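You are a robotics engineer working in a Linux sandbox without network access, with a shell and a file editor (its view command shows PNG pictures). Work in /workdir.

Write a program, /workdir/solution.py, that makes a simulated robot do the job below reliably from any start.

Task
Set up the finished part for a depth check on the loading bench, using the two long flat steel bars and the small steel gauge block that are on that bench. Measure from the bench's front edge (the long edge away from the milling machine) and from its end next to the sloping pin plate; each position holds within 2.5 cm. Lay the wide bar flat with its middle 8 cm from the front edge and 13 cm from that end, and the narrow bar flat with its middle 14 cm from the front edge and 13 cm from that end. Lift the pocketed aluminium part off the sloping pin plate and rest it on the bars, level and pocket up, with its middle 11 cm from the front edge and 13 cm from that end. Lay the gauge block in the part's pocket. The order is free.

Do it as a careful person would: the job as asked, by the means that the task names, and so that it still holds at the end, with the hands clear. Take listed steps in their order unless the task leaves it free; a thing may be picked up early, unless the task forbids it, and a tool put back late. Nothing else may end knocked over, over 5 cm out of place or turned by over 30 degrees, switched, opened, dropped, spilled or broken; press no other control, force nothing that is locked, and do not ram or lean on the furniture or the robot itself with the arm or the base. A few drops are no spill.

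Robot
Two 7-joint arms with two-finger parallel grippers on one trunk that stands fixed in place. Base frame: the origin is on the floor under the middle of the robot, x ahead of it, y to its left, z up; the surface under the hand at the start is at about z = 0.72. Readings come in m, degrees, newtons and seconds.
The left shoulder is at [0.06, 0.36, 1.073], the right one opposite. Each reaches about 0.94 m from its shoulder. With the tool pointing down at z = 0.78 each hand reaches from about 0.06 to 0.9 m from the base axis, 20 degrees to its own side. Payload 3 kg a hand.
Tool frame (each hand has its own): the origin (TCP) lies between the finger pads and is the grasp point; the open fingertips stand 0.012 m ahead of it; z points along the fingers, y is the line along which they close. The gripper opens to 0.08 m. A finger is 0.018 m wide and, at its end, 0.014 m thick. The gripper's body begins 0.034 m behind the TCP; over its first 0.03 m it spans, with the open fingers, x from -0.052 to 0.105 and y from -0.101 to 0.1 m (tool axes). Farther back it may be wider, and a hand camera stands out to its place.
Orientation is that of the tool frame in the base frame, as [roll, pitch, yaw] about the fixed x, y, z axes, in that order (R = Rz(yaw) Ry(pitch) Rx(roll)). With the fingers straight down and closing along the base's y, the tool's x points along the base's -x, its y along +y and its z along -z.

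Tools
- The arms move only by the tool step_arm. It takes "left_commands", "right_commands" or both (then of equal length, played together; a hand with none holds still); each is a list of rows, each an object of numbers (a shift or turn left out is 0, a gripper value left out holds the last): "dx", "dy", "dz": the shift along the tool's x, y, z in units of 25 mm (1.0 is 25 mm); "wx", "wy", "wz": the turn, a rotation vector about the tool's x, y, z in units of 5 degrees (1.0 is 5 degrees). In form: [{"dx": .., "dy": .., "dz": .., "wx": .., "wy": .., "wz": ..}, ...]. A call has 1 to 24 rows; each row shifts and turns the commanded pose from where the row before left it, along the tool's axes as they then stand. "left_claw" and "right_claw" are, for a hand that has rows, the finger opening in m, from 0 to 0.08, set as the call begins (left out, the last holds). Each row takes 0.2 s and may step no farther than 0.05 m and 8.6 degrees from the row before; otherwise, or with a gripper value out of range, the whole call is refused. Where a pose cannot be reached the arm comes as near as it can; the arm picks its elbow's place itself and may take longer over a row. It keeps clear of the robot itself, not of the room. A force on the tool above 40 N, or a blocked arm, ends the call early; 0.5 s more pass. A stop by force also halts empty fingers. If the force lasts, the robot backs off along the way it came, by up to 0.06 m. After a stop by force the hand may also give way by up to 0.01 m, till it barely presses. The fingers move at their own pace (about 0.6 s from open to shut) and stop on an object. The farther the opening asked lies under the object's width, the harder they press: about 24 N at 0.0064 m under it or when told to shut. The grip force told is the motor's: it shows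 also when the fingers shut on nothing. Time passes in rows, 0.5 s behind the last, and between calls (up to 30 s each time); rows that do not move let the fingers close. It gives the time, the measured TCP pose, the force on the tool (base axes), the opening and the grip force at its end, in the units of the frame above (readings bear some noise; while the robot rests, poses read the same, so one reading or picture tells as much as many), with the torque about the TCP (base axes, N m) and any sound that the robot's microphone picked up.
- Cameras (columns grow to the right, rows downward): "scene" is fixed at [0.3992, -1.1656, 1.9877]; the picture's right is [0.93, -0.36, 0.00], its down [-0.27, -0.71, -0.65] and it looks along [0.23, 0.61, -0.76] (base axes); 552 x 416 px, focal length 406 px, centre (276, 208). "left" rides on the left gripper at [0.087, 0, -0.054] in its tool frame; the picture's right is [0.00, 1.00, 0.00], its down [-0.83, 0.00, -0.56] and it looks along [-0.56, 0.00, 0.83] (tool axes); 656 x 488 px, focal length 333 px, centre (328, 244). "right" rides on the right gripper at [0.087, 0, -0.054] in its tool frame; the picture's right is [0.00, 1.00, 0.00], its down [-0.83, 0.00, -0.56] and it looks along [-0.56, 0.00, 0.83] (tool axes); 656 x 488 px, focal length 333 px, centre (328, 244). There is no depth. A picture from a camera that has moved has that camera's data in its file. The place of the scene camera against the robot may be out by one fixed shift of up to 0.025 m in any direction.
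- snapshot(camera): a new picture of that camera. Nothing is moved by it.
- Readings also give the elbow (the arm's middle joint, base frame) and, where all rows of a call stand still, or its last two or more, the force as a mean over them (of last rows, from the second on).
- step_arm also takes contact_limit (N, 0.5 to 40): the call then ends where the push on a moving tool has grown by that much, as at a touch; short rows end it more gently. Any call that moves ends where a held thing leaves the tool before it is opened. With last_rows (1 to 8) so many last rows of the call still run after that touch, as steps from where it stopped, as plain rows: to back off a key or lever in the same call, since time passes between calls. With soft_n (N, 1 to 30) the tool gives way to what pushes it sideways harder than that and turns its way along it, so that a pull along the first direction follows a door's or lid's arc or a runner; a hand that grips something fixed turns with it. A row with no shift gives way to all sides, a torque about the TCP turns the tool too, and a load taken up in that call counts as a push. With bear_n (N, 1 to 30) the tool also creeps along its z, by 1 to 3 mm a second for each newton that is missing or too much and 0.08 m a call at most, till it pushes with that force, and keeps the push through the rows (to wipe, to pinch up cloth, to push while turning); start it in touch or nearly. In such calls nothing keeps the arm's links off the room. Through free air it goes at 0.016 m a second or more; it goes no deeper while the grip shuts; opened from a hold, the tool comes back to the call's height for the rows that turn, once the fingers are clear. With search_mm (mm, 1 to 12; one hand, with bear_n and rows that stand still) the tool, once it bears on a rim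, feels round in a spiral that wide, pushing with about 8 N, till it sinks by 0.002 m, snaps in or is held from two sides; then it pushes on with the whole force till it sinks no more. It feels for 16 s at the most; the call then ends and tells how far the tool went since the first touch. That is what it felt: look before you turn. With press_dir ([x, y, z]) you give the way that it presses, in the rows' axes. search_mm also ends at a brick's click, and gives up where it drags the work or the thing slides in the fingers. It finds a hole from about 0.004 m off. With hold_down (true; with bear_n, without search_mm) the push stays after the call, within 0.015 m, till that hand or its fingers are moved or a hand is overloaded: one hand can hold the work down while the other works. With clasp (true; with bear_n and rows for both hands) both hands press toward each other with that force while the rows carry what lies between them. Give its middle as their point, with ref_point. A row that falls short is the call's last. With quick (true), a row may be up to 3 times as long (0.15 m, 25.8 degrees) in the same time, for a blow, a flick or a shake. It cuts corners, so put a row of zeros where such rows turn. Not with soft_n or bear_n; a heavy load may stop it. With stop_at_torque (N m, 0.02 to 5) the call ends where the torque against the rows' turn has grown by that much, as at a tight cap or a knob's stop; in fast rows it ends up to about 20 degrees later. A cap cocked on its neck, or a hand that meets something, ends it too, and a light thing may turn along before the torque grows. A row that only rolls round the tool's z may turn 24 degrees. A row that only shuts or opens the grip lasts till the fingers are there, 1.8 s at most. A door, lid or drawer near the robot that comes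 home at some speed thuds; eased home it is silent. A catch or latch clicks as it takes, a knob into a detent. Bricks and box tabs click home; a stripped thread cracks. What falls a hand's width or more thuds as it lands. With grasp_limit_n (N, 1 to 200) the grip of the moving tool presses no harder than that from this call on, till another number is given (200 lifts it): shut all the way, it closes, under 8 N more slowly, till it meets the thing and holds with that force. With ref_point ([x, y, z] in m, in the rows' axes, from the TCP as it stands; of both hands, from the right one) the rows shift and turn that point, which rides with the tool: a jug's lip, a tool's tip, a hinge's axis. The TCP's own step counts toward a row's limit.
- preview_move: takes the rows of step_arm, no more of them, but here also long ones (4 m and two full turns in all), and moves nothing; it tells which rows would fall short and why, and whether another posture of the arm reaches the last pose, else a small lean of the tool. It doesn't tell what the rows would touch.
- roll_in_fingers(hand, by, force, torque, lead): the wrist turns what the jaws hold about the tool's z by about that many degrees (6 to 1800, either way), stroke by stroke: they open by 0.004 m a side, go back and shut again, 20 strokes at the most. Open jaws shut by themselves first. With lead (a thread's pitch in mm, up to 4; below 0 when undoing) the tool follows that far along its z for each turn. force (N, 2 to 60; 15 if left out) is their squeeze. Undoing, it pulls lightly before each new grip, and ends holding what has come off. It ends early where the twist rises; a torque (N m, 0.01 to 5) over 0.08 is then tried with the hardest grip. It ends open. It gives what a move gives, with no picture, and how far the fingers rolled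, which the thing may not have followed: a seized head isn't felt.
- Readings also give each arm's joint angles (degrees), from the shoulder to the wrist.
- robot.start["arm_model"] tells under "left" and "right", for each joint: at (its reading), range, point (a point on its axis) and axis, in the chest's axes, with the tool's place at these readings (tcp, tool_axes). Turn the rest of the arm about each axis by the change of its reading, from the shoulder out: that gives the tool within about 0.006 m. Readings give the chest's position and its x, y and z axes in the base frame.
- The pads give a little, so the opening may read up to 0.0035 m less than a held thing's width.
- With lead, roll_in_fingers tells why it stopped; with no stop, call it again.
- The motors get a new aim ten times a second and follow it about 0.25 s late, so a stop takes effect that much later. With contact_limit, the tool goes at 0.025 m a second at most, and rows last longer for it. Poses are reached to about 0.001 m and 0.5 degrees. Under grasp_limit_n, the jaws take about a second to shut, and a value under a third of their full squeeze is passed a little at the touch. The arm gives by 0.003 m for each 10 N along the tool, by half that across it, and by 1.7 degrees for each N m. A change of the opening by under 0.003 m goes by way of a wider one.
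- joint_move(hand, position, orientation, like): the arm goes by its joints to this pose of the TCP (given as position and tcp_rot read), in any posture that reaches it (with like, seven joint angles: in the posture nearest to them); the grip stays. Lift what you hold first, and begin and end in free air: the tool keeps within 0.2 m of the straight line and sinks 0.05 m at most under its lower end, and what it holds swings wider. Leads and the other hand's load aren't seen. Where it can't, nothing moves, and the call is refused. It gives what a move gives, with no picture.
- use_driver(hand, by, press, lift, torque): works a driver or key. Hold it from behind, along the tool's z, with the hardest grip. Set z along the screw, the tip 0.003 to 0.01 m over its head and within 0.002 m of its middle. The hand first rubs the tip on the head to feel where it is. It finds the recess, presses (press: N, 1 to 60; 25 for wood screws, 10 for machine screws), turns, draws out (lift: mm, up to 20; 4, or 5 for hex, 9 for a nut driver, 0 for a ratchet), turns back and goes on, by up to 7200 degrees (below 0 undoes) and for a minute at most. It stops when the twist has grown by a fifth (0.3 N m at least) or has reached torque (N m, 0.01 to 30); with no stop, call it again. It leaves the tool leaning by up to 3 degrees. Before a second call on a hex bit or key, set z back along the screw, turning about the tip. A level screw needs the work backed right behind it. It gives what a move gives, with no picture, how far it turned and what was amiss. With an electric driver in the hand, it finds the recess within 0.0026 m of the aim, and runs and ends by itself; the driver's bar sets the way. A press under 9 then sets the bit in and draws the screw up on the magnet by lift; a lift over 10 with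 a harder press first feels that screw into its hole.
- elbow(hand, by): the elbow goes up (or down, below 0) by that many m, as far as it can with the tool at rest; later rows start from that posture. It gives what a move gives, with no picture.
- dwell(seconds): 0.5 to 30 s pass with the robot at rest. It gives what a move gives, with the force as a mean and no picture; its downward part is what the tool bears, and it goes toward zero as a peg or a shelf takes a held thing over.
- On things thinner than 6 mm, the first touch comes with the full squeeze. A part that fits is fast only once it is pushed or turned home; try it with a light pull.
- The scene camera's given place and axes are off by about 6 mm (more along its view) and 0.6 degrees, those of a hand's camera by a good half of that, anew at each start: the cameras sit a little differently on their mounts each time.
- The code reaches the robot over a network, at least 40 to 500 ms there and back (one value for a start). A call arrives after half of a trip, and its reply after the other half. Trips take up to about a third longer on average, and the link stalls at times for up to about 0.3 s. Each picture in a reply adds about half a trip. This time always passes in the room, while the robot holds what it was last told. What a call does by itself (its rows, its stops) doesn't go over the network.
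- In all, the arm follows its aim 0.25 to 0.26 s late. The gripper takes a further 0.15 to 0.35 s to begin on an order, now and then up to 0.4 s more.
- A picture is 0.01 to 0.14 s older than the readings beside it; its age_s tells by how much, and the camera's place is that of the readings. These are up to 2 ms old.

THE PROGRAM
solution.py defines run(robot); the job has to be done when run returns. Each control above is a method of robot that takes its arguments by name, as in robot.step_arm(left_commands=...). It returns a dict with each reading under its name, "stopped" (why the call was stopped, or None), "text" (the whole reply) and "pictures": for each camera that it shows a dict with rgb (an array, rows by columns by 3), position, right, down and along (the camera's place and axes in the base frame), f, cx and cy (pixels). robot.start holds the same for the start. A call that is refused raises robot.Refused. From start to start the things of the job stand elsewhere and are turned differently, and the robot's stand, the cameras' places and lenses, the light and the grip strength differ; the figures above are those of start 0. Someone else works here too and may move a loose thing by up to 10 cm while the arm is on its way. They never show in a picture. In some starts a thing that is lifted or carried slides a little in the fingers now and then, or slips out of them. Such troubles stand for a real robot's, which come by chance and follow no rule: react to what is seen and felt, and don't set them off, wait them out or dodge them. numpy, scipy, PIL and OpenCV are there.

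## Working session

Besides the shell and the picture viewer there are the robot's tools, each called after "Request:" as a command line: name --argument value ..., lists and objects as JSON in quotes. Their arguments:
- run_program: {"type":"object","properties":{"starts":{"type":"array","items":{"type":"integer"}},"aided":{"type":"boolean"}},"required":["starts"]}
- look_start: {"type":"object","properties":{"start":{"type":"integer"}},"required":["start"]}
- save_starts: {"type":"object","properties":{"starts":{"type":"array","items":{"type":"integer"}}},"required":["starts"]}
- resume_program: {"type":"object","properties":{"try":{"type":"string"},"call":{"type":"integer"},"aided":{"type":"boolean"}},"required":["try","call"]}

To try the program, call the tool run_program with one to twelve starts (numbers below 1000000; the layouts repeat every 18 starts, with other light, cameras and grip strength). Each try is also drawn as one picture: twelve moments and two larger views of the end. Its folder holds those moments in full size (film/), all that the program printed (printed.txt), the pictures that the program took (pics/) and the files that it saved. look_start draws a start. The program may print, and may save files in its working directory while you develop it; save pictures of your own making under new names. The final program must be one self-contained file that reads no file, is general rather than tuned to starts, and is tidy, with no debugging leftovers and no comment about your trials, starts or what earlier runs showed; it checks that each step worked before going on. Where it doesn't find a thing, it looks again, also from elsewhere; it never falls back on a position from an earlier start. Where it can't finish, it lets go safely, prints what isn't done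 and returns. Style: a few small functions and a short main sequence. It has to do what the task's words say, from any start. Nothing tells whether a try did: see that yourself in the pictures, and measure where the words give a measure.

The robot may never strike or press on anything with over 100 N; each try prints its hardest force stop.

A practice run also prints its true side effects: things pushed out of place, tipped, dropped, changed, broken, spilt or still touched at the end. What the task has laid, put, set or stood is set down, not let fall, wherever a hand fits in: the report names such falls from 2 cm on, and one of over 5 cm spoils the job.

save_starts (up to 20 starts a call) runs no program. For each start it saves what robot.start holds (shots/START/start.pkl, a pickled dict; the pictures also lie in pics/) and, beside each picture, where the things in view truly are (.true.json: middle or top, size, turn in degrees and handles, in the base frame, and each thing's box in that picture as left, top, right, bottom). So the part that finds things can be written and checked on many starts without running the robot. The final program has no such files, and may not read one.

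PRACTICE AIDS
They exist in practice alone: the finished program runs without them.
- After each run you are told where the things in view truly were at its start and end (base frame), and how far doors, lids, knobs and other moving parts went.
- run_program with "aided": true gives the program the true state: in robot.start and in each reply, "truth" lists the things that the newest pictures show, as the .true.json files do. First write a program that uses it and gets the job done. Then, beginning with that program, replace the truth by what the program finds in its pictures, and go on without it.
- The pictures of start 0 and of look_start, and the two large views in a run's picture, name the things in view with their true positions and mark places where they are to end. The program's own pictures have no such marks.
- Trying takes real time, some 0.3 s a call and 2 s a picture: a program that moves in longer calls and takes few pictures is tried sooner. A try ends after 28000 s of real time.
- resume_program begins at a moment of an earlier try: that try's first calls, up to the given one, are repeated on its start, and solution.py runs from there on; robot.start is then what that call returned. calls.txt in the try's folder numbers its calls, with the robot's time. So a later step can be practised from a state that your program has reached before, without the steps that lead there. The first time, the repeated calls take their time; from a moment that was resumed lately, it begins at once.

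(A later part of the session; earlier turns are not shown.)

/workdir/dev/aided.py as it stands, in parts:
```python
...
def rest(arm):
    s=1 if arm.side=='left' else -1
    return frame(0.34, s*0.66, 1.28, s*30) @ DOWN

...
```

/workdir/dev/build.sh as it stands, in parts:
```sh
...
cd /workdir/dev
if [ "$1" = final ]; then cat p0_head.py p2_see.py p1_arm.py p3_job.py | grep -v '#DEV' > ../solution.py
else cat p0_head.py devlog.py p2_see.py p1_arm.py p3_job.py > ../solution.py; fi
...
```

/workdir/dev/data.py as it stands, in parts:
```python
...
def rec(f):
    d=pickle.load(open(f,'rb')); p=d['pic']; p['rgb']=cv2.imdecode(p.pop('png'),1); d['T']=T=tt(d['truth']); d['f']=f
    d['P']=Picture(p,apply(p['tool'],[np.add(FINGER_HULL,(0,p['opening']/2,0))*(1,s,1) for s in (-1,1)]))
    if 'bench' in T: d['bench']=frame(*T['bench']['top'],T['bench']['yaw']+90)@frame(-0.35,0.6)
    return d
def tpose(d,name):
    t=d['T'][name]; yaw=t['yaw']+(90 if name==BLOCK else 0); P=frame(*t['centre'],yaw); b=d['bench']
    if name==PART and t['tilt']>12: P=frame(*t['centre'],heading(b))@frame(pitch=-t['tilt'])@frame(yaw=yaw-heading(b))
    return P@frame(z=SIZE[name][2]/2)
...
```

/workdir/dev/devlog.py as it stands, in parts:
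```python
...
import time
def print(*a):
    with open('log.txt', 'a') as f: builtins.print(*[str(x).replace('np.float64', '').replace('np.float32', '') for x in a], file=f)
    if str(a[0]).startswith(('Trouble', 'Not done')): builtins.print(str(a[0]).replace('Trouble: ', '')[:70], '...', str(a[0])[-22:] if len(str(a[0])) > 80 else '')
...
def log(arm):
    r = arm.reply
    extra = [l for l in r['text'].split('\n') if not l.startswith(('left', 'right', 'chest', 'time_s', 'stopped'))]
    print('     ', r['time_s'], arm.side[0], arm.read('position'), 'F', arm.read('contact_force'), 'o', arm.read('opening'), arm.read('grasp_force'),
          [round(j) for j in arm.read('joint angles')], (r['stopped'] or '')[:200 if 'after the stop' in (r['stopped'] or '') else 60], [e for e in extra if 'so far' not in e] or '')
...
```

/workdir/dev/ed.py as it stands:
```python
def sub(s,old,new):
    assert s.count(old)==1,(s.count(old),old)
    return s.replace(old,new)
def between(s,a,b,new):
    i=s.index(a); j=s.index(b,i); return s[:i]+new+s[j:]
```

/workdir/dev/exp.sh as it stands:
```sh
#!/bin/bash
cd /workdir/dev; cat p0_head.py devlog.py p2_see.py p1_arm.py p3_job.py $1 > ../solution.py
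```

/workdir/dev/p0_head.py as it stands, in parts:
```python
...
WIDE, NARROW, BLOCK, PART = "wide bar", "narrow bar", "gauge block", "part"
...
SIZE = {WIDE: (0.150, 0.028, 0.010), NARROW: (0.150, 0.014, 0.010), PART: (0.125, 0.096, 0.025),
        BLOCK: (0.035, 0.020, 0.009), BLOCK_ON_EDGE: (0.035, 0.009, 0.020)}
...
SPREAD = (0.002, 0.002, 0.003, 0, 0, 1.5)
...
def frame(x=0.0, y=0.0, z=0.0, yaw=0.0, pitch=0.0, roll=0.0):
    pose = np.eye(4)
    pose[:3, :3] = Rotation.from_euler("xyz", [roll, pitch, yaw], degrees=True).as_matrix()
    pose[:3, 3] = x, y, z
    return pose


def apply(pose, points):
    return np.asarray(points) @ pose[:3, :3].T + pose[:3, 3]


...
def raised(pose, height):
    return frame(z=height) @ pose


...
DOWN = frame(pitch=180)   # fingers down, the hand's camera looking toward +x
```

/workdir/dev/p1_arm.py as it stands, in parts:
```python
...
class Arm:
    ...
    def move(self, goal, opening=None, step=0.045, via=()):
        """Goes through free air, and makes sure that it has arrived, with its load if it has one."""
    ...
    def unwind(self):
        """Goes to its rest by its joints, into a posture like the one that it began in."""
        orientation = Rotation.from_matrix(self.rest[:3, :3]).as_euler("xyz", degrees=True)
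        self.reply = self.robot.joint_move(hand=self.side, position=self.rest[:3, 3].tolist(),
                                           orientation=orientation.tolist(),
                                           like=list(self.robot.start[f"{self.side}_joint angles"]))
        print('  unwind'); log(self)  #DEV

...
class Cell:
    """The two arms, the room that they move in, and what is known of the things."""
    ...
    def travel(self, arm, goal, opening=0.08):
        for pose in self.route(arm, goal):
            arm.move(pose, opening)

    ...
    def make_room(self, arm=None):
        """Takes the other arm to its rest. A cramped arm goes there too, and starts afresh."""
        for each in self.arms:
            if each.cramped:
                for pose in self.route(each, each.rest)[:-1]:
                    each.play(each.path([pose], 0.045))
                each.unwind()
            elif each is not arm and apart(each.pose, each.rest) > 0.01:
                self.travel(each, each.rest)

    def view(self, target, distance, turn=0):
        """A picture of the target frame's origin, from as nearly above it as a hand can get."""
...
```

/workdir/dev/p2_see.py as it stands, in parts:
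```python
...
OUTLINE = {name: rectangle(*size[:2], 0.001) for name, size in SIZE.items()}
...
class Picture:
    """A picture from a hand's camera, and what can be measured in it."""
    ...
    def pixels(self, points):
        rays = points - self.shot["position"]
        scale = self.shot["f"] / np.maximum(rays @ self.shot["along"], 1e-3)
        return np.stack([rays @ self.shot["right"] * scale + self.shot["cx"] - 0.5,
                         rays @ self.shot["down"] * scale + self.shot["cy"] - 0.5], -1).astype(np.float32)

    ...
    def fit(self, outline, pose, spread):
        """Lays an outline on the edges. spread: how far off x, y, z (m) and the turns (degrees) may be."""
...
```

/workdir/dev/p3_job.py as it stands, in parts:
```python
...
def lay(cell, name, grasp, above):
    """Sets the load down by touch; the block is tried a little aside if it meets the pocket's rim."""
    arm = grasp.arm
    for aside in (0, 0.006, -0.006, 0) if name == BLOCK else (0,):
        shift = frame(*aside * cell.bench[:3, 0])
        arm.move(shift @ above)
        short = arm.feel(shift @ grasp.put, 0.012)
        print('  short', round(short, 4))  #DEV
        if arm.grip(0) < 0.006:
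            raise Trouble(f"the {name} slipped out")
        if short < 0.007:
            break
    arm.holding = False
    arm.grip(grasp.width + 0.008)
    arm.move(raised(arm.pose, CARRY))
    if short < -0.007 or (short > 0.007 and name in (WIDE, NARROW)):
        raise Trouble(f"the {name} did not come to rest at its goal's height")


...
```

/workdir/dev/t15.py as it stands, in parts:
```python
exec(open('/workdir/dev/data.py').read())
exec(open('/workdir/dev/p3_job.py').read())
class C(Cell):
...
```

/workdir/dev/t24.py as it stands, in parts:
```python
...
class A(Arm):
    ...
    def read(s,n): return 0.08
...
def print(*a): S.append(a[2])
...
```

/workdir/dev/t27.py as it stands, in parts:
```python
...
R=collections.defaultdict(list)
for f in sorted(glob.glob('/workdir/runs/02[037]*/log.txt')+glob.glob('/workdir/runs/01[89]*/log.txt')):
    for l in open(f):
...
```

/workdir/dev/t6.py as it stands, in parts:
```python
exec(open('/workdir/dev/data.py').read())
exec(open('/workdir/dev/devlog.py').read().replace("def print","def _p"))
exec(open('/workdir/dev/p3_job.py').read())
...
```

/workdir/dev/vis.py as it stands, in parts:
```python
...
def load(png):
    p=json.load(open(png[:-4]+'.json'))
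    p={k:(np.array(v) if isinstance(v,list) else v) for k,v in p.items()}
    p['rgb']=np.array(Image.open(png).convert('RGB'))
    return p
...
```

```bash
cd /workdir; cat > dev/t28.py <<'EOF'
# moves of things that no hand held, from the truth kept with the pictures
import glob,re,pickle,numpy as np,sys
def tt(things):
    T={}
    for t in things or []:
        n=t['name']
        if n=='steel parallel': n='wide bar' if t['size'][1]>0.02 else 'narrow bar'
        n={'milled part':'part'}.get(n,n)
        if 'centre' in t: T[n]=np.array(t['centre'])
    return T
tot=0
for r in sorted(glob.glob('/workdir/runs/0*')):
    try: L=open(r+'/log.txt').read().split('\n')
    except: continue
    if int(r[14:17])<int(sys.argv[1]): continue
    last={}; touched=set(); cur=None; out=[]; any_truth=False; done=[]
    for l in L:
        if l.startswith('TRANSFER'): cur=re.match(r'TRANSFER (.*?) \[',l)[1]
        if l.startswith('  short') and cur: touched.add(cur); done.append(cur)
        m=re.match(r'\s+picture (\d+) (.*) cpu',l)
        if m:
            try: d=pickle.load(open(f'{r}/k{int(m[1]):03d}.pkl','rb'))
            except: continue
            T=tt(d['truth']); any_truth|=bool(T)
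            for n,p in T.items():
                if n in last and n not in touched and np.linalg.norm(p-last[n])>0.012:
                    out.append(f"{n} by {np.round((p-last[n])*100,1)} at pic {m[1]} ({m[2]}) during {cur}{' AFTER PLACING' if n in done else ''}")
                last[n]=p; touched.discard(n)
    tot+=any_truth
    if out: print(r[14:],'; '.join(out)[:260])
print(tot)
EOF
python3 dev/t28.py 1
```

```text
009_start37 aluminium blank by [ 10.  -28.5   0. ] at pic 8 (inspect narrow bar) during None; aluminium blank by [-10.   28.5   0. ] at pic 10 (inspect gauge block) during None; aluminium blank by [ 10.  -28.5   0. ] at pic 14 (inspect narrow bar) during narrow bar; alumi
009_start40 part by [-4.2  0.  -1.1] at pic 21 (inspect wide bar) during part AFTER PLACING; part by [-1.6  0.  -0.4] at pic 22 (inspect narrow bar) during part AFTER PLACING; part by [-2.7  0.  -0.7] at pic 23 (inspect gauge block) during part AFTER PLACING; part by [-5.
009_start41 aluminium blank by [ 10.  -28.5   0. ] at pic 12 (near wide bar) during wide bar; aluminium blank by [-10.   28.5   0. ] at pic 14 (inspect narrow bar) during narrow bar
009_start42 aluminium blank by [-10.   28.5   0. ] at pic 8 (inspect narrow bar) during None; aluminium blank by [ 10.  -28.5   0. ] at pic 11 (inspect gauge block) during None; aluminium blank by [-10.   28.5   0. ] at pic 12 (survey gauge block) during None; aluminium b
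009_start43 aluminium blank by [ 10.  -28.5   0. ] at pic 15 (near narrow bar) during narrow bar; aluminium blank by [-10.   28.5   0. ] at pic 20 (inspect gauge block) during gauge block; aluminium blank by [ 10.  -28.5   0. ] at pic 21 (near gauge block) during gauge bl
009_start46 wide bar by [5.3 4.1 0. ] at pic 12 (near wide bar) during wide bar; wide bar by [0.9 0.8 0. ] at pic 13 (inspect wide bar) during wide bar; aluminium blank by [ 10.  -28.5   0. ] at pic 24 (near gauge block) during gauge block
009_start47 wide bar by [0.5 6.4 0. ] at pic 12 (near wide bar) during wide bar
009_start48 aluminium blank by [ 10.  -28.5   0. ] at pic 49 (inspect narrow bar) during narrow bar; aluminium blank by [-10.   28.5   0. ] at pic 53 (inspect narrow bar) during narrow bar; aluminium blank by [ 10.  -28.5   0. ] at pic 56 (inspect narrow bar) during narro
009_start49 aluminium blank by [-10.   28.5   0. ] at pic 11 (inspect narrow bar) during narrow bar; aluminium blank by [ 10.  -28.5   0. ] at pic 14 (inspect wide bar) during wide bar; wide bar by [ 5.  -0.9  0. ] at pic 15 (near wide bar) during wide bar; aluminium blan
014_start17 aluminium blank by [-10.   28.5   0. ] at pic 10 (inspect gauge block) during None; aluminium blank by [ 10.  -28.5   0. ] at pic 15 (inspect narrow bar) during wide bar; aluminium blank by [-10.   28.5   0. ] at pic 16 (inspect gauge block) during wide bar; a
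014_start25 aluminium blank by [ 10.  -28.5   0. ] at pic 15 (near narrow bar) during narrow bar; aluminium blank by [-10.   28.5   0. ] at pic 19 (inspect gauge block) during narrow bar; aluminium blank by [ 10.  -28.5   0. ] at pic 28 (near gauge block) during gauge blo
014_start33 aluminium blank by [ 10.  -28.5   0. ] at pic 15 (near narrow bar) during narrow bar; aluminium blank by [-10.   28.5   0. ] at pic 18 (inspect narrow bar) during narrow bar; narrow bar by [ 1.4 -5.4  0. ] at pic 21 (near narrow bar) during narrow bar AFTER PL
014_start48 wide bar by [-5.5 -3.7  0. ] at pic 12 (near wide bar) during wide bar; aluminium blank by [ 10.  -28.5   0. ] at pic 23 (survey wide bar) during wide bar; aluminium blank by [-10.   28.5   0. ] at pic 26 (inspect wide bar) during wide bar; aluminium blank by 
014_start49 narrow bar by [5.4 5.7 0. ] at pic 10 (near narrow bar) during narrow bar; narrow bar by [0.9 0.9 0. ] at pic 11 (inspect narrow bar) during narrow bar; aluminium blank by [-10.   28.5   0. ] at pic 13 (inspect gauge block) during narrow bar; aluminium blank b
014_start50 wide bar by [-2.9  5.3  0. ] at pic 23 (near wide bar) during wide bar
014_start51 narrow bar by [6.1 0.7 0. ] at pic 15 (near narrow bar) during narrow bar; aluminium blank by [ 10.  -28.5   0. ] at pic 15 (near narrow bar) during narrow bar; aluminium blank by [-10.   28.5   0. ] at pic 16 (inspect narrow bar) during narrow bar; aluminium 
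014_start52 aluminium blank by [ 10.  -28.5   0. ] at pic 22 (near gauge block) during gauge block
014_start53 aluminium blank by [ 10.  -28.5   0. ] at pic 14 (inspect narrow bar) during narrow bar; aluminium blank by [-10.   28.5   0. ] at pic 27 (inspect gauge block) during part
015_start48 wide bar by [-0.3  6.7  0. ] at pic 12 (near wide bar) during wide bar
015_start54 wide bar by [ 4.9 -3.5  0. ] at pic 12 (near wide bar) during wide bar
015_start55 aluminium blank by [ 10.  -28.5   0. ] at pic 8 (inspect narrow bar) during None; aluminium blank by [-10.   28.5   0. ] at pic 9 (inspect narrow bar) during None; aluminium blank by [ 10.  -28.5   0. ] at pic 11 (inspect narrow bar) during None; aluminium bla
015_start56 wide bar by [-2.3 -4.8  0. ] at pic 12 (near wide bar) during wide bar; wide bar by [-1.5 -3.1  0. ] at pic 13 (inspect wide bar) during wide bar; aluminium blank by [ 10.  -28.5   0. ] at pic 18 (near narrow bar) during narrow bar; aluminium blank by [-10.   
015_start59 aluminium blank by [ 10.  -28.5   0. ] at pic 12 (near wide bar) during wide bar; aluminium blank by [-10.   28.5   0. ] at pic 14 (inspect narrow bar) during narrow bar
015_start60 aluminium blank by [-10.   28.5   0. ] at pic 8 (survey wide bar) during None; aluminium blank by [ 10.  -28.5   0. ] at pic 10 (survey wide bar) during None; aluminium blank by [-10.   28.5   0. ] at pic 14 (inspect wide bar) during None; aluminium blank by [
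015_start61 wide bar by [ 2.2 -5.1  0. ] at pic 18 (near wide bar) during wide bar; wide bar by [ 1.6 -3.4  0. ] at pic 19 (inspect wide bar) during wide bar; aluminium blank by [ 10.  -28.5   0. ] at pic 30 (near narrow bar) during narrow bar; aluminium blank by [-10.   
015_start62 gauge block by [4.7 2.8 0. ] at pic 25 (near gauge block) during gauge block AFTER PLACING; gauge block by [3.5 2.  0. ] at pic 26 (inspect gauge block) during gauge block AFTER PLACING
015_start64 narrow bar by [-5.5  3.2  0. ] at pic 15 (near narrow bar) during narrow bar; narrow bar by [-1.7  0.9  0. ] at pic 16 (inspect narrow bar) during narrow bar; aluminium blank by [ 10.  -28.5   0. ] at pic 25 (near gauge block) during gauge block
018_start67 aluminium blank by [-10.   28.5   0. ] at pic 10 (survey wide bar) during None; aluminium blank by [ 10.  -28.5   0. ] at pic 11 (inspect wide bar) during None; aluminium blank by [-10.   28.5   0. ] at pic 13 (inspect wide bar) during None; narrow bar by [-5.
018_start68 aluminium blank by [ 10.  -28.5   0. ] at pic 49 (inspect gauge block) during gauge block; aluminium blank by [-10.   28.5   0. ] at pic 56 (survey gauge block) during gauge block; aluminium blank by [ 10.  -28.5   0. ] at pic 58 (inspect gauge block) during g
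018_start69 aluminium blank by [ 10.  -28.5   0. ] at pic 22 (near narrow bar) during narrow bar; aluminium blank by [-10.   28.5   0. ] at pic 25 (inspect narrow bar) during narrow bar; aluminium blank by [ 10.  -28.5   0. ] at pic 55 (near gauge block) during gauge bloc
018_start70 gauge block by [-3.9 -4.6  0. ] at pic 32 (near gauge block) during gauge block; aluminium blank by [ 10.  -28.5   0. ] at pic 32 (near gauge block) during gauge block; aluminium blank by [-10.   28.5   0. ] at pic 33 (inspect gauge block) during gauge block; 
018_start71 aluminium blank by [-10.   28.5   0. ] at pic 11 (inspect gauge block) during None; aluminium blank by [ 10.  -28.5   0. ] at pic 15 (inspect narrow bar) during narrow bar; aluminium blank by [-10.   28.5   0. ] at pic 22 (inspect gauge block) during gauge blo
018_start73 aluminium blank by [ 10.  -28.5   0. ] at pic 9 (inspect narrow bar) during None; aluminium blank by [-10.   28.5   0. ] at pic 11 (inspect gauge block) during None; aluminium blank by [ 10.  -28.5   0. ] at pic 15 (inspect narrow bar) during narrow bar; alumi
018_start74 wide bar by [ 4.5 -3.7  0. ] at pic 13 (near wide bar) during wide bar; aluminium blank by [ 10.  -28.5   0. ] at pic 19 (near narrow bar) during narrow bar; aluminium blank by [-10.   28.5   0. ] at pic 24 (survey narrow bar) during narrow bar
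019_start77 aluminium blank by [ 10.  -28.5   0. ] at pic 12 (inspect wide bar) during wide bar; wide bar by [-1.2  5.8  0. ] at pic 13 (near wide bar) during wide bar; aluminium blank by [-10.   28.5   0. ] at pic 15 (inspect wide bar) during wide bar
019_start78 aluminium blank by [-10.   28.5   0. ] at pic 9 (inspect narrow bar) during None; aluminium blank by [ 10.  -28.5   0. ] at pic 12 (inspect wide bar) during wide bar; aluminium blank by [-10.   28.5   0. ] at pic 15 (inspect narrow bar) during narrow bar; wide
019_start79 wide bar by [2.3 4.5 0. ] at pic 13 (near wide bar) during wide bar; aluminium blank by [ 10.  -28.5   0. ] at pic 19 (near narrow bar) during narrow bar; aluminium blank by [-10.   28.5   0. ] at pic 27 (inspect gauge block) during part; aluminium blank by [ 
019_start80 gauge block by [-5.9 -0.1  0. ] at pic 16 (near gauge block) during gauge block; gauge block by [-2.6  0.   0. ] at pic 17 (inspect gauge block) during gauge block
019_start82 aluminium blank by [ 10.  -28.5   0. ] at pic 23 (near gauge block) during gauge block
019_start84 wide bar by [-3.5  4.5  0. ] at pic 15 (near wide bar) during wide bar
019_start85 aluminium blank by [-10.   28.5   0. ] at pic 14 (inspect narrow bar) during narrow bar; aluminium blank by [ 10.  -28.5   0. ] at pic 17 (inspect wide bar) during wide bar; aluminium blank by [-10.   28.5   0. ] at pic 20 (inspect narrow bar) during narrow ba
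019_start87 aluminium blank by [ 10.  -28.5   0. ] at pic 22 (near narrow bar) during narrow bar; aluminium blank by [-10.   28.5   0. ] at pic 25 (inspect narrow bar) during narrow bar
019_start88 part by [-2.8 -0.3 -0.7] at pic 22 (survey part) during part AFTER PLACING; part by [-2.7  0.2 -0.7] at pic 23 (inspect part) during part AFTER PLACING; part by [-7.9  0.1 -2.1] at pic 24 (inspect wide bar) during part AFTER PLACING; aluminium blank by [ 10.  
020_start53 aluminium blank by [ 10.  -28.5   0. ] at pic 15 (inspect narrow bar) during narrow bar; aluminium blank by [-10.   28.5   0. ] at pic 22 (inspect gauge block) during gauge block
020_start56 narrow bar by [-1.3 -4.9  0. ] at pic 19 (near narrow bar) during narrow bar; aluminium blank by [ 10.  -28.5   0. ] at pic 19 (near narrow bar) during narrow bar; aluminium blank by [-10.   28.5   0. ] at pic 20 (inspect narrow bar) during narrow bar; alumini
020_start60 aluminium blank by [-10.   28.5   0. ] at pic 10 (inspect narrow bar) during None; aluminium blank by [ 10.  -28.5   0. ] at pic 13 (inspect wide bar) during wide bar; aluminium blank by [-10.   28.5   0. ] at pic 17 (inspect narrow bar) during wide bar; alumi
020_start79 aluminium blank by [ 10.  -28.5   0. ] at pic 16 (near narrow bar) during narrow bar; aluminium blank by [-10.   28.5   0. ] at pic 19 (inspect narrow bar) during narrow bar; aluminium blank by [ 10.  -28.5   0. ] at pic 38 (near gauge block) during gauge bloc
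023_start1000 wide bar by [ 1.4 -5.8  0. ] at pic 12 (near wide bar) during wide bar; wide bar by [ 0.7 -2.9  0. ] at pic 13 (inspect wide bar) during wide bar; aluminium blank by [ 10.  -28.5   0. ] at pic 31 (near gauge block) during gauge block
023_start104 wide bar by [5.  2.6 0. ] at pic 12 (near wide bar) during wide bar
023_start105 aluminium blank by [ 10.  -28.5   0. ] at pic 18 (near wide bar) during wide bar; aluminium blank by [-10.   28.5   0. ] at pic 20 (inspect narrow bar) during narrow bar; aluminium blank by [ 10.  -28.5   0. ] at pic 21 (near narrow bar) during narrow bar; alu
023_start111 wide bar by [-4.3  4.4  0. ] at pic 12 (near wide bar) during wide bar
023_start114 aluminium blank by [-10.   28.5   0. ] at pic 8 (inspect narrow bar) during None; aluminium blank by [ 10.  -28.5   0. ] at pic 11 (inspect wide bar) during wide bar; aluminium blank by [-10.   28.5   0. ] at pic 14 (inspect narrow bar) during narrow bar
023_start115 wide bar by [1.7 8.2 0. ] at pic 12 (near wide bar) during wide bar
023_start4003 wide bar by [1.9 0.1 0. ] at pic 13 (inspect wide bar) during wide bar; aluminium blank by [ 10.  -28.5   0. ] at pic 18 (near narrow bar) during narrow bar; aluminium blank by [-10.   28.5   0. ] at pic 22 (inspect gauge block) during narrow bar; aluminium bl
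027_start100 aluminium blank by [ 10.  -28.5   0. ] at pic 22 (near gauge block) during gauge block
027_start104 aluminium blank by [ 10.  -28.5   0. ] at pic 37 (inspect part) during part; aluminium blank by [-10.   28.5   0. ] at pic 41 (inspect part) during part; aluminium blank by [ 10.  -28.5   0. ] at pic 67 (inspect part) during part; aluminium blank by [-10.   28
027_start115 wide bar by [ 4.4 -6.4  0. ] at pic 18 (near wide bar) during wide bar AFTER PLACING
027_start122 narrow bar by [-8.3  4.8  0. ] at pic 24 (near narrow bar) during narrow bar
027_start128 aluminium blank by [ 10.  -28.5   0. ] at pic 18 (near narrow bar) during narrow bar; wide bar by [2.9 4.2 0. ] at pic 19 (inspect wide bar) during narrow bar AFTER PLACING; aluminium blank by [-10.   28.5   0. ] at pic 24 (survey wide bar) during narrow bar; 
027_start133 wide bar by [ 5.7 -4.6  0. ] at pic 12 (near wide bar) during wide bar; wide bar by [ 2.  -1.7  0. ] at pic 13 (inspect wide bar) during wide bar
027_start136 aluminium blank by [ 10.  -28.5   0. ] at pic 22 (near gauge block) during gauge block
027_start146 aluminium blank by [ 10.  -28.5   0. ] at pic 21 (near narrow bar) during narrow bar; aluminium blank by [-10.   28.5   0. ] at pic 25 (inspect gauge block) during narrow bar
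027_start4003 aluminium blank by [ 10.  -28.5   0. ] at pic 15 (near narrow bar) during narrow bar; aluminium blank by [-10.   28.5   0. ] at pic 23 (inspect gauge block) during part; gauge block by [ 3.8 -1.1  0. ] at pic 34 (near gauge block) during gauge block; aluminium
92
```

```bash
cd /workdir; cat dev/data.py | head -60; cat > dev/t29.py <<'EOF'
import glob,re,pickle,sys
src=open('/workdir/dev/p0_head.py').read()+open('/workdir/dev/devlog.py').read().replace('def print','def xprint')+open('/workdir/dev/p2_see.py').read()
exec(src)
def corners(name): return [(x*SIZE[name][0]/2,y*SIZE[name][1]/2,-z*SIZE[name][2]) for x,y,z in product((-1,1),(-1,1),(0,1))]
out=[]
for r in sorted(glob.glob('/workdir/runs/02[037]*')+glob.glob('/workdir/runs/01[589]*')):
    for f in sorted(glob.glob(r+'/k*.pkl')):
        d=pickle.load(open(f,'rb'))
        if d['tag']!='inspect part': continue
        T=tt(d['truth'])
        if 'part' not in T or abs(T['part']['centre'][2]-0.742)>0.002 or T['part']['tilt']>1 or 'bench' not in T: continue
        out.append((f,[n for n in T if 'bar' in n])); break
print(len(out),out[:12])
EOF
python3 dev/t29.py
```

```text
import sys,glob,pickle,time; sys.path.insert(0,'/workdir/dev')
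from vis import mosaic
for f in ('p0_head','p1_arm','p2_see'): exec(open(f'/workdir/dev/{f}.py').read())
def tt(things):
    T = {}
    for t in things or []:
        n = t['name']
        if n == 'steel parallel': n = 'wide bar' if t['size'][1] > 0.02 else 'narrow bar'
        T[{'loading bench top': 'bench', 'milled part': 'part'}.get(n, n)] = t
    return T
def rec(f):
    d=pickle.load(open(f,'rb')); p=d['pic']; p['rgb']=cv2.imdecode(p.pop('png'),1); d['T']=T=tt(d['truth']); d['f']=f
    d['P']=Picture(p,apply(p['tool'],[np.add(FINGER_HULL,(0,p['opening']/2,0))*(1,s,1) for s in (-1,1)]))
    if 'bench' in T: d['bench']=frame(*T['bench']['top'],T['bench']['yaw']+90)@frame(-0.35,0.6)
    return d
def tpose(d,name):
    t=d['T'][name]; yaw=t['yaw']+(90 if name==BLOCK else 0); P=frame(*t['centre'],yaw); b=d['bench']
    if name==PART and t['tilt']>12: P=frame(*t['centre'],heading(b))@frame(pitch=-t['tilt'])@frame(yaw=yaw-heading(b))
    return P@frame(z=SIZE[name][2]/2)
def recs(tags,pat='00[5-7]*'):
    for f in sorted(glob.glob(f'/workdir/runs/{pat}/k*.pkl')):
        if pickle.load(open(f,'rb'))['tag'].startswith(tags): yield rec(f)
def draw(P,pose,outline,img=None,col=(255,0,0)):
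    img=P.shot['rgb'].copy() if img is None else img
    for u in P.pixels(apply(pose,dotted(outline,12).reshape(-1,3))):
        if abs(u).max()<5000: cv2.circle(img,(int(round(u[0])),int(round(u[1]))),1,col,-1)
    return img
def err(tp,x):
    e=inv(tp)@x
    return np.array([*e[:3,3]*1000,wrap(heading(e),180),np.degrees(np.arccos(min(1,e[2,2])))])
59 [('/workdir/runs/015_start54/k040.pkl', ['wide bar', 'narrow bar']), ('/workdir/runs/015_start55/k051.pkl', ['wide bar', 'narrow bar']), ('/workdir/runs/015_start56/k043.pkl', ['wide bar', 'narrow bar']), ('/workdir/runs/015_start57/k032.pkl', ['wide bar', 'narrow bar']), ('/workdir/runs/015_start58/k036.pkl', ['wide bar', 'narrow bar']), ('/workdir/runs/015_start59/k020.pkl', ['wide bar', 'narrow bar']), ('/workdir/runs/015_start60/k229.pkl', ['wide bar', 'narrow bar']), ('/workdir/runs/015_start61/k087.pkl', ['wide bar', 'narrow bar']), ('/workdir/runs/015_start62/k023.pkl', ['wide bar', 'narrow bar']), ('/workdir/runs/015_start63/k032.pkl', ['wide bar', 'narrow bar']), ('/workdir/runs/015_start64/k023.pkl', ['wide bar', 'narrow bar']), ('/workdir/runs/018_start65/k021.pkl', ['wide bar', 'narrow bar'])]
```

```bash
cd /workdir; cat > dev/t29.py <<'EOF'
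exec(open('/workdir/dev/data.py').read())
def corners(name): return [(x*SIZE[name][0]/2,y*SIZE[name][1]/2,-z*SIZE[name][2]) for x,y,z in product((-1,1),(-1,1),(0,1))]
ims=[]
for r in sorted(glob.glob('/workdir/runs/02[037]*')+glob.glob('/workdir/runs/01[89]*')):
    for f in sorted(glob.glob(r+'/k*.pkl')):
        d=pickle.load(open(f,'rb'))
        if d['tag']!='inspect part': continue
        T=tt(d['truth'])
        if 'part' not in T or abs(T['part']['centre'][2]-0.742)>0.002 or T['part']['tilt']>1 or 'bench' not in T or WIDE not in T or NARROW not in T: continue
        d=rec(f); P=d['P']
        s,part=P.fit(OUTLINE[PART],tpose(d,PART),SPREAD)
        off=part[:3,3]-tpose(d,PART)[:3,3]
        Q=Picture(P.shot,[apply(part,corners(PART))])
        res=[]
        for bar in (WIDE,NARROW):
            tp=frame(*off)@tpose(d,bar)
            res.append([Q.fit(OUTLINE[bar],tp@frame(*sh),SPREAD)[0] for sh in ((0,0),(0.04,0),(-0.04,0),(0,0.03),(0,-0.03))])
        print(r[14:],np.round(res[0],2),np.round(res[1],2))
        u=P.pixels(part[:3,3][None])[0].astype(int); ims.append(P.shot['rgb'][max(0,u[1]-90):u[1]+90,max(0,u[0]-130):u[0]+130])
        break
ims=[cv2.resize(i,(260,180)) for i in ims[-30:]]
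cv2.imwrite('/workdir/v/a.png',np.vstack([np.hstack(ims[i:i+5]) for i in range(0,len(ims)-4,5)])[...,::-1])
EOF
python3 dev/t29.py
```

```text
018_start65 [0.29 0.02 0.09 0.16 0.04] [0.29 0.05 0.09 0.21 0.12]
018_start66 [0.14 0.07 0.13 0.22 0.04] [0.28 0.1  0.05 0.25 0.16]
018_start67 [0.32 0.06 0.11 0.3  0.04] [0.23 0.03 0.11 0.24 0.19]
018_start68 [0.28 0.05 0.09 0.13 0.04] [0.43 0.04 0.13 0.12 0.21]
018_start69 [0.31 0.03 0.1  0.28 0.05] [0.25 0.05 0.1  0.2  0.2 ]
018_start70 [0.3  0.09 0.05 0.29 0.04] [0.28 0.11 0.09 0.14 0.18]
018_start71 [0.36 0.05 0.12 0.25 0.05] [0.22 0.07 0.03 0.21 0.19]
018_start72 [0.24 0.04 0.12 0.07 0.04] [0.16 0.08 0.14 0.27 0.06]
018_start73 [0.32 0.05 0.08 0.25 0.04] [0.33 0.04 0.14 0.21 0.14]
018_start74 [0.21 0.07 0.11 0.3  0.04] [0.39 0.05 0.09 0.15 0.21]
018_start75 [0.2  0.08 0.03 0.19 0.04] [0.32 0.11 0.04 0.21 0.16]
018_start76 [0.29 0.07 0.04 0.24 0.04] [0.37 0.08 0.06 0.14 0.22]
019_start77 [0.28 0.03 0.1  0.2  0.04] [0.24 0.09 0.03 0.17 0.18]
019_start78 [0.26 0.06 0.11 0.1  0.04] [0.32 0.05 0.13 0.18 0.23]
019_start79 [0.23 0.01 0.08 0.11 0.04] [0.34 0.07 0.14 0.21 0.11]
019_start81 [0.4  0.07 0.08 0.16 0.03] [0.2  0.07 0.07 0.21 0.17]
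019_start82 [0.26 0.09 0.04 0.32 0.05] [0.23 0.1  0.1  0.23 0.18]
019_start83 [0.29 0.05 0.13 0.21 0.04] [0.27 0.1  0.04 0.18 0.18]
019_start84 [0.28 0.08 0.04 0.17 0.05] [0.24 0.09 0.08 0.27 0.21]
019_start85 [0.33 0.09 0.07 0.24 0.05] [0.21 0.04 0.12 0.11 0.24]
019_start86 [0.3  0.11 0.1  0.22 0.06] [0.32 0.09 0.15 0.19 0.14]
019_start87 [0.31 0.06 0.08 0.15 0.04] [0.24 0.1  0.03 0.14 0.17]
019_start88 [0.26 0.07 0.06 0.22 0.04] [0.28 0.08 0.02 0.15 0.19]
020_start54 [0.35 0.05 0.09 0.28 0.06] [0.3  0.06 0.07 0.13 0.2 ]
020_start56 [0.23 0.04 0.13 0.18 0.04] [0.33 0.05 0.09 0.13 0.17]
020_start60 [0.26 0.03 0.11 0.11 0.04] [0.27 0.05 0.08 0.14 0.12]
020_start66 [0.17 0.1  0.11 0.24 0.04] [0.22 0.08 0.05 0.22 0.21]
020_start79 [0.27 0.09 0.06 0.17 0.05] [0.28 0.07 0.11 0.18 0.19]
020_start81 [0.24 0.09 0.08 0.23 0.04] [0.31 0.09 0.05 0.16 0.23]
020_start83 [0.54 0.11 0.11 0.29 0.06] [0.31 0.09 0.04 0.13 0.24]
023_start1000 [0.34 0.07 0.08 0.15 0.03] [0.28 0.08 0.12 0.15 0.16]
023_start105 [0.3  0.07 0.05 0.23 0.06] [0.25 0.05 0.02 0.18 0.16]
023_start111 [0.36 0.07 0.11 0.27 0.04] [0.27 0.1  0.04 0.22 0.17]
023_start114 [0.24 0.04 0.09 0.28 0.04] [0.29 0.08 0.09 0.18 0.13]
023_start115 [0.22 0.08 0.06 0.23 0.06] [0.44 0.12 0.11 0.17 0.17]
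023_start117 [0.27 0.06 0.11 0.12 0.04] [0.27 0.08 0.05 0.21 0.14]
023_start2001 [0.2  0.05 0.04 0.3  0.04] [0.28 0.11 0.02 0.18 0.3 ]
023_start4003 [0.26 0.09 0.05 0.2  0.05] [0.29 0.09 0.03 0.17 0.12]
023_start6005 [0.35 0.03 0.09 0.25 0.04] [0.26 0.07 0.05 0.15 0.16]
027_start100 [0.23 0.05 0.1  0.1  0.05] [0.12 0.05 0.12 0.16 0.08]
027_start115 [0.29 0.06 0.1  0.27 0.06] [0.17 0.05 0.08 0.21 0.23]
027_start122 [0.33 0.08 0.09 0.15 0.05] [0.26 0.11 0.09 0.16 0.22]
027_start128 [0.25 0.07 0.09 0.14 0.06] [0.34 0.1  0.07 0.16 0.13]
027_start133 [0.27 0.06 0.12 0.18 0.04] [0.25 0.08 0.05 0.16 0.21]
027_start136 [0.25 0.06 0.09 0.16 0.04] [0.25 0.07 0.05 0.14 0.23]
027_start140 [0.35 0.06 0.08 0.21 0.04] [0.21 0.1  0.06 0.13 0.13]
027_start146 [0.35 0.09 0.05 0.24 0.05] [0.35 0.04 0.11 0.21 0.21]
027_start4003 [0.26 0.07 0.04 0.19 0.05] [0.35 0.06 0.12 0.16 0.15]
```

View /workdir/v/a.png

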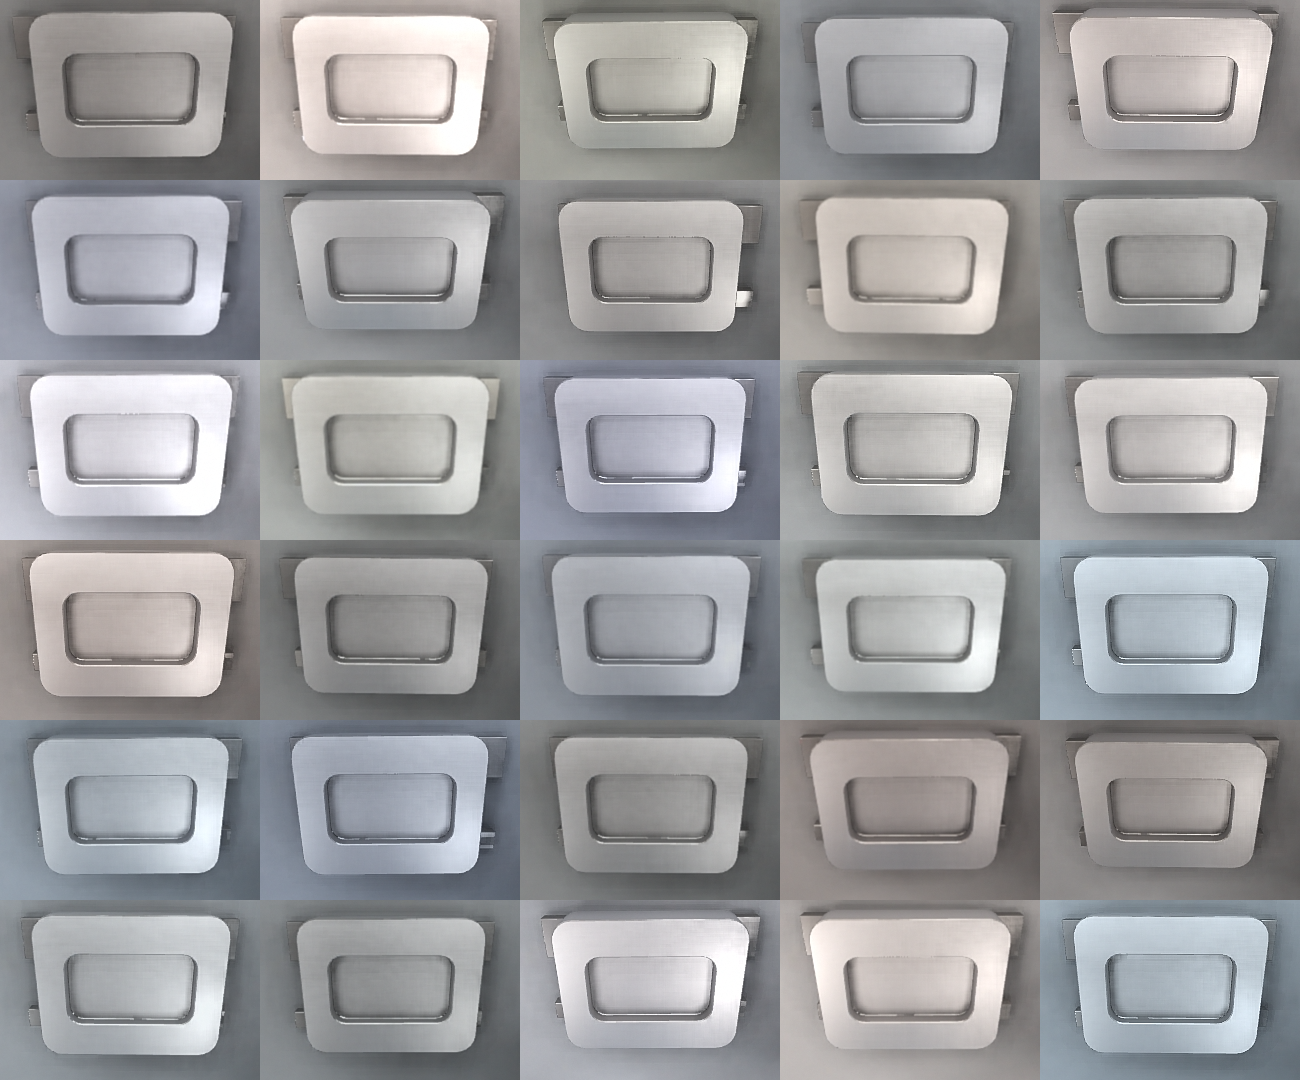

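```bash
cd /workdir/dev; python3 - <<'EOF'
from ed import *
s=open('p1_arm.py').read()
s=sub(s,'''        """Takes the other arm to its rest. A cramped arm goes there too, and starts afresh."""''','''        """Takes the other arm to its rest, and a cramped arm too; from there each starts afresh."""''')
s=sub(s,'''                self.travel(each, each.rest)
''','''                self.travel(each, each.rest)
                each.unwind()
''')
open('p1_arm.py','w').write(s)
s=open('p3_job.py').read()
s=sub(s,"        if short < 0.007:\n","        if short < 0.0085:\n")
s=sub(s,"(short > 0.007 and name in (WIDE, NARROW))","(short > 0.0085 and name in (WIDE, NARROW))")
open('p3_job.py','w').write(s)
EOF
cat > x_resume.py <<'EOF'


plain_run = run
def run(robot):
    import os
    first = pickle.load(open('/workdir/shots/104/start.pkl', 'rb'))
    class Wrapped:
        start = first
        def __getattr__(self, name): return getattr(robot, name)
    plain_init = Cell.__init__
    def init(self, wrapped):
        plain_init(self, wrapped)
        for arm in self.arms: arm.reply = robot.start
        arm = self.arms[0]
        arm.move(raised(arm.pose, 0.1), 0.08); arm.move(frame(0.55, -0.23, 1.2) @ DOWN)
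    Cell.__init__ = init
    plain_run(Wrapped())
EOF
ls ../shots | tr '\n' ' '; grep -n 'near wide' -B6 -A6 ../runs/023_start104/log.txt | head -30 | cut -c1-150; sed -n 1,75p ../runs/023_start104/calls.txt | tail -25 | cut -c1-140
```

```text
0 1 10 11 12 13 14 15 16 17 2 3 4 5 6 7 8 9 50-      63.2 r [0.8427, -0.2849, 0.9018] F [-0.5, 0.0, 1.0] o 0.0797 0.0 [4, 63, 2, 43, -2, 77, 6]  
51-    picture 11 inspect wide bar cpu 13
52-  inspect wide bar 0.54 e-2 -0 -0 y0 t0/0 [((0.18), 'e-12 26 21 y0 t0/0')]
53-  grasp 20.4 right 0.028 [0.    0.    0.005] [ 0. -4.  0.] [0.711, 39.677, 0.675, 11.985]
54-      69.4 r [0.8567, -0.2845, 0.8495] F [-0.9, 0.8, -0.3] o 0.0442 0.0 [-2, 63, 14, 54, -15, 61, -79]  
55-      70.7 r [0.8568, -0.2845, 0.7808] F [0.3, 1.0, 0.5] o 0.0442 0.0 [-1, 70, 13, 51, -15, 56, -79]  
56:    picture 12 near wide bar cpu 14
57-  near 0.15 0.009 e-52 -26 0 y7 t0/0
58-Trouble: the wide bar has moved
59-      72.9 r [0.8576, -0.2853, 0.8402] F [-0.3, 0.1, 0.5] o 0.0442 0.1 [-2, 64, 14, 54, -14, 59, -79]  
60-  view right 23 0 [ 0.248 -0.464  0.01 ]
61-      74.7 r [0.8571, -0.2849, 0.8494] F [-0.7, -0.1, -0.8] o 0.0798 0.1 [-2, 63, 14, 55, -14, 60, -79]  
62-      79.2 r [0.8411, -0.2842, 0.901] F [-0.8, -0.2, -0.1] o 0.0798 0.1 [5, 62, 1, 45, -1, 76, 6]  
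51 83.7 s preview_move
52 84.6 s step_arm
53 84.8 s snapshot
54 86.4 s preview_move
55 87.3 s step_arm
56 87.5 s snapshot
57 89.0 s preview_move
58 91.9 s step_arm
59 92.1 s snapshot
60 93.7 s preview_move
61 96.6 s step_arm
62 96.8 s snapshot
63 98.2 s preview_move
64 100.4 s step_arm
65 100.8 s snapshot
66 102.3 s preview_move
67 104.5 s step_arm
68 104.8 s snapshot
69 106.2 s preview_move
70 108.7 s step_arm
71 109.0 s snapshot
72 110.8 s preview_move
73 113.5 s step_arm
74 113.7 s snapshot
75 115.2 s preview_move
```

Request:
save_starts --starts '[104]'

```text
shots/104: start.pkl, pics/000_scene.true.json, pics/000_right.true.json, pics/000_left.true.json
```

```bash
cd /workdir; grep -n "each.unwind\|0.0085" dev/p1_arm.py dev/p3_job.py; sed -n 40,52p runs/023_start104/calls.txt; bash dev/exp.sh x_resume.py; tail -20 solution.py
```

```text
dev/p1_arm.py:198:                each.unwind()
dev/p1_arm.py:201:                each.unwind()
dev/p3_job.py:322:        if short < 0.0085:
dev/p3_job.py:327:    if short < -0.007 or (short > 0.0085 and name in (WIDE, NARROW)):
40 69.4 s step_arm
41 70.7 s step_arm
42 70.9 s snapshot
43 72.9 s step_arm
44 73.1 s preview_move
45 74.7 s step_arm
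46 79.2 s step_arm
47 79.4 s snapshot
48 80.8 s preview_move
49 82.0 s step_arm
50 82.2 s snapshot
51 83.7 s preview_move
52 84.6 s step_arm
        print(f"Trouble: {trouble}")
    undone = [name for name in (WIDE, NARROW, PART, BLOCK) if not at_goal(cell, name)]
    print(f"Not done; not in place: {', '.join(undone)}." if undone else "Done: the set-up is in place.")


plain_run = run
def run(robot):
    import os
    first = pickle.load(open('/workdir/shots/104/start.pkl', 'rb'))
    class Wrapped:
        start = first
        def __getattr__(self, name): return getattr(robot, name)
    plain_init = Cell.__init__
    def init(self, wrapped):
        plain_init(self, wrapped)
        for arm in self.arms: arm.reply = robot.start
        arm = self.arms[0]
        arm.move(raised(arm.pose, 0.1), 0.08); arm.move(frame(0.55, -0.23, 1.2) @ DOWN)
    Cell.__init__ = init
    plain_run(Wrapped())
```

Request:
resume_program --try "023_start104" --call 46 --aided true

```text
start 104: the program ran to its end; ended at 616 s after 281 calls; force stops 0; side effects: none; picture: runs/029_start104/film.png
truly, at the start (base frame, m): steel parallel middle [0.858, -0.285, 0.725], turned -90.0 degrees; loading bench top top [0.96, -0.42, 0.72], turned -90.0 degrees; steel parallel middle [0.726, -0.247, 0.725], turned -90.0 degrees; milled part middle [0.466, 0.373, 0.946], turned -90.0 degrees; gauge block middle [0.726, -0.097, 0.724], turned 164.0 degrees
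truly, at the end (base frame, m): steel parallel middle [0.688, 0.049, 0.725], turned -90.0 degrees; loading bench top top [0.96, -0.42, 0.72], turned -90.0 degrees; milled part middle [0.718, 0.046, 0.742], turned -90.0 degrees; gauge block middle [0.719, 0.046, 0.749], turned 90.0 degrees
truly, parts that move: digital scale tare button slides from 0 (shut) to 2 (open) mm: -0 at the start, -0 to -0 on the way, -0 at the end; gauge slider slides from 0 (shut) to 90 (open) mm: 1.5 at the start, 1.5 to 1.5 on the way, 1.5 at the end
no hand reached the wide bar and its goal ... 
no hand reached the wide bar and its goal ... 
the right arm stopped: stopped in row 1 (right hand): the held thing l ... s now the measured one
the left arm stopped: stopped in row 13 (left hand): the held thing le ... s now the measured one
```

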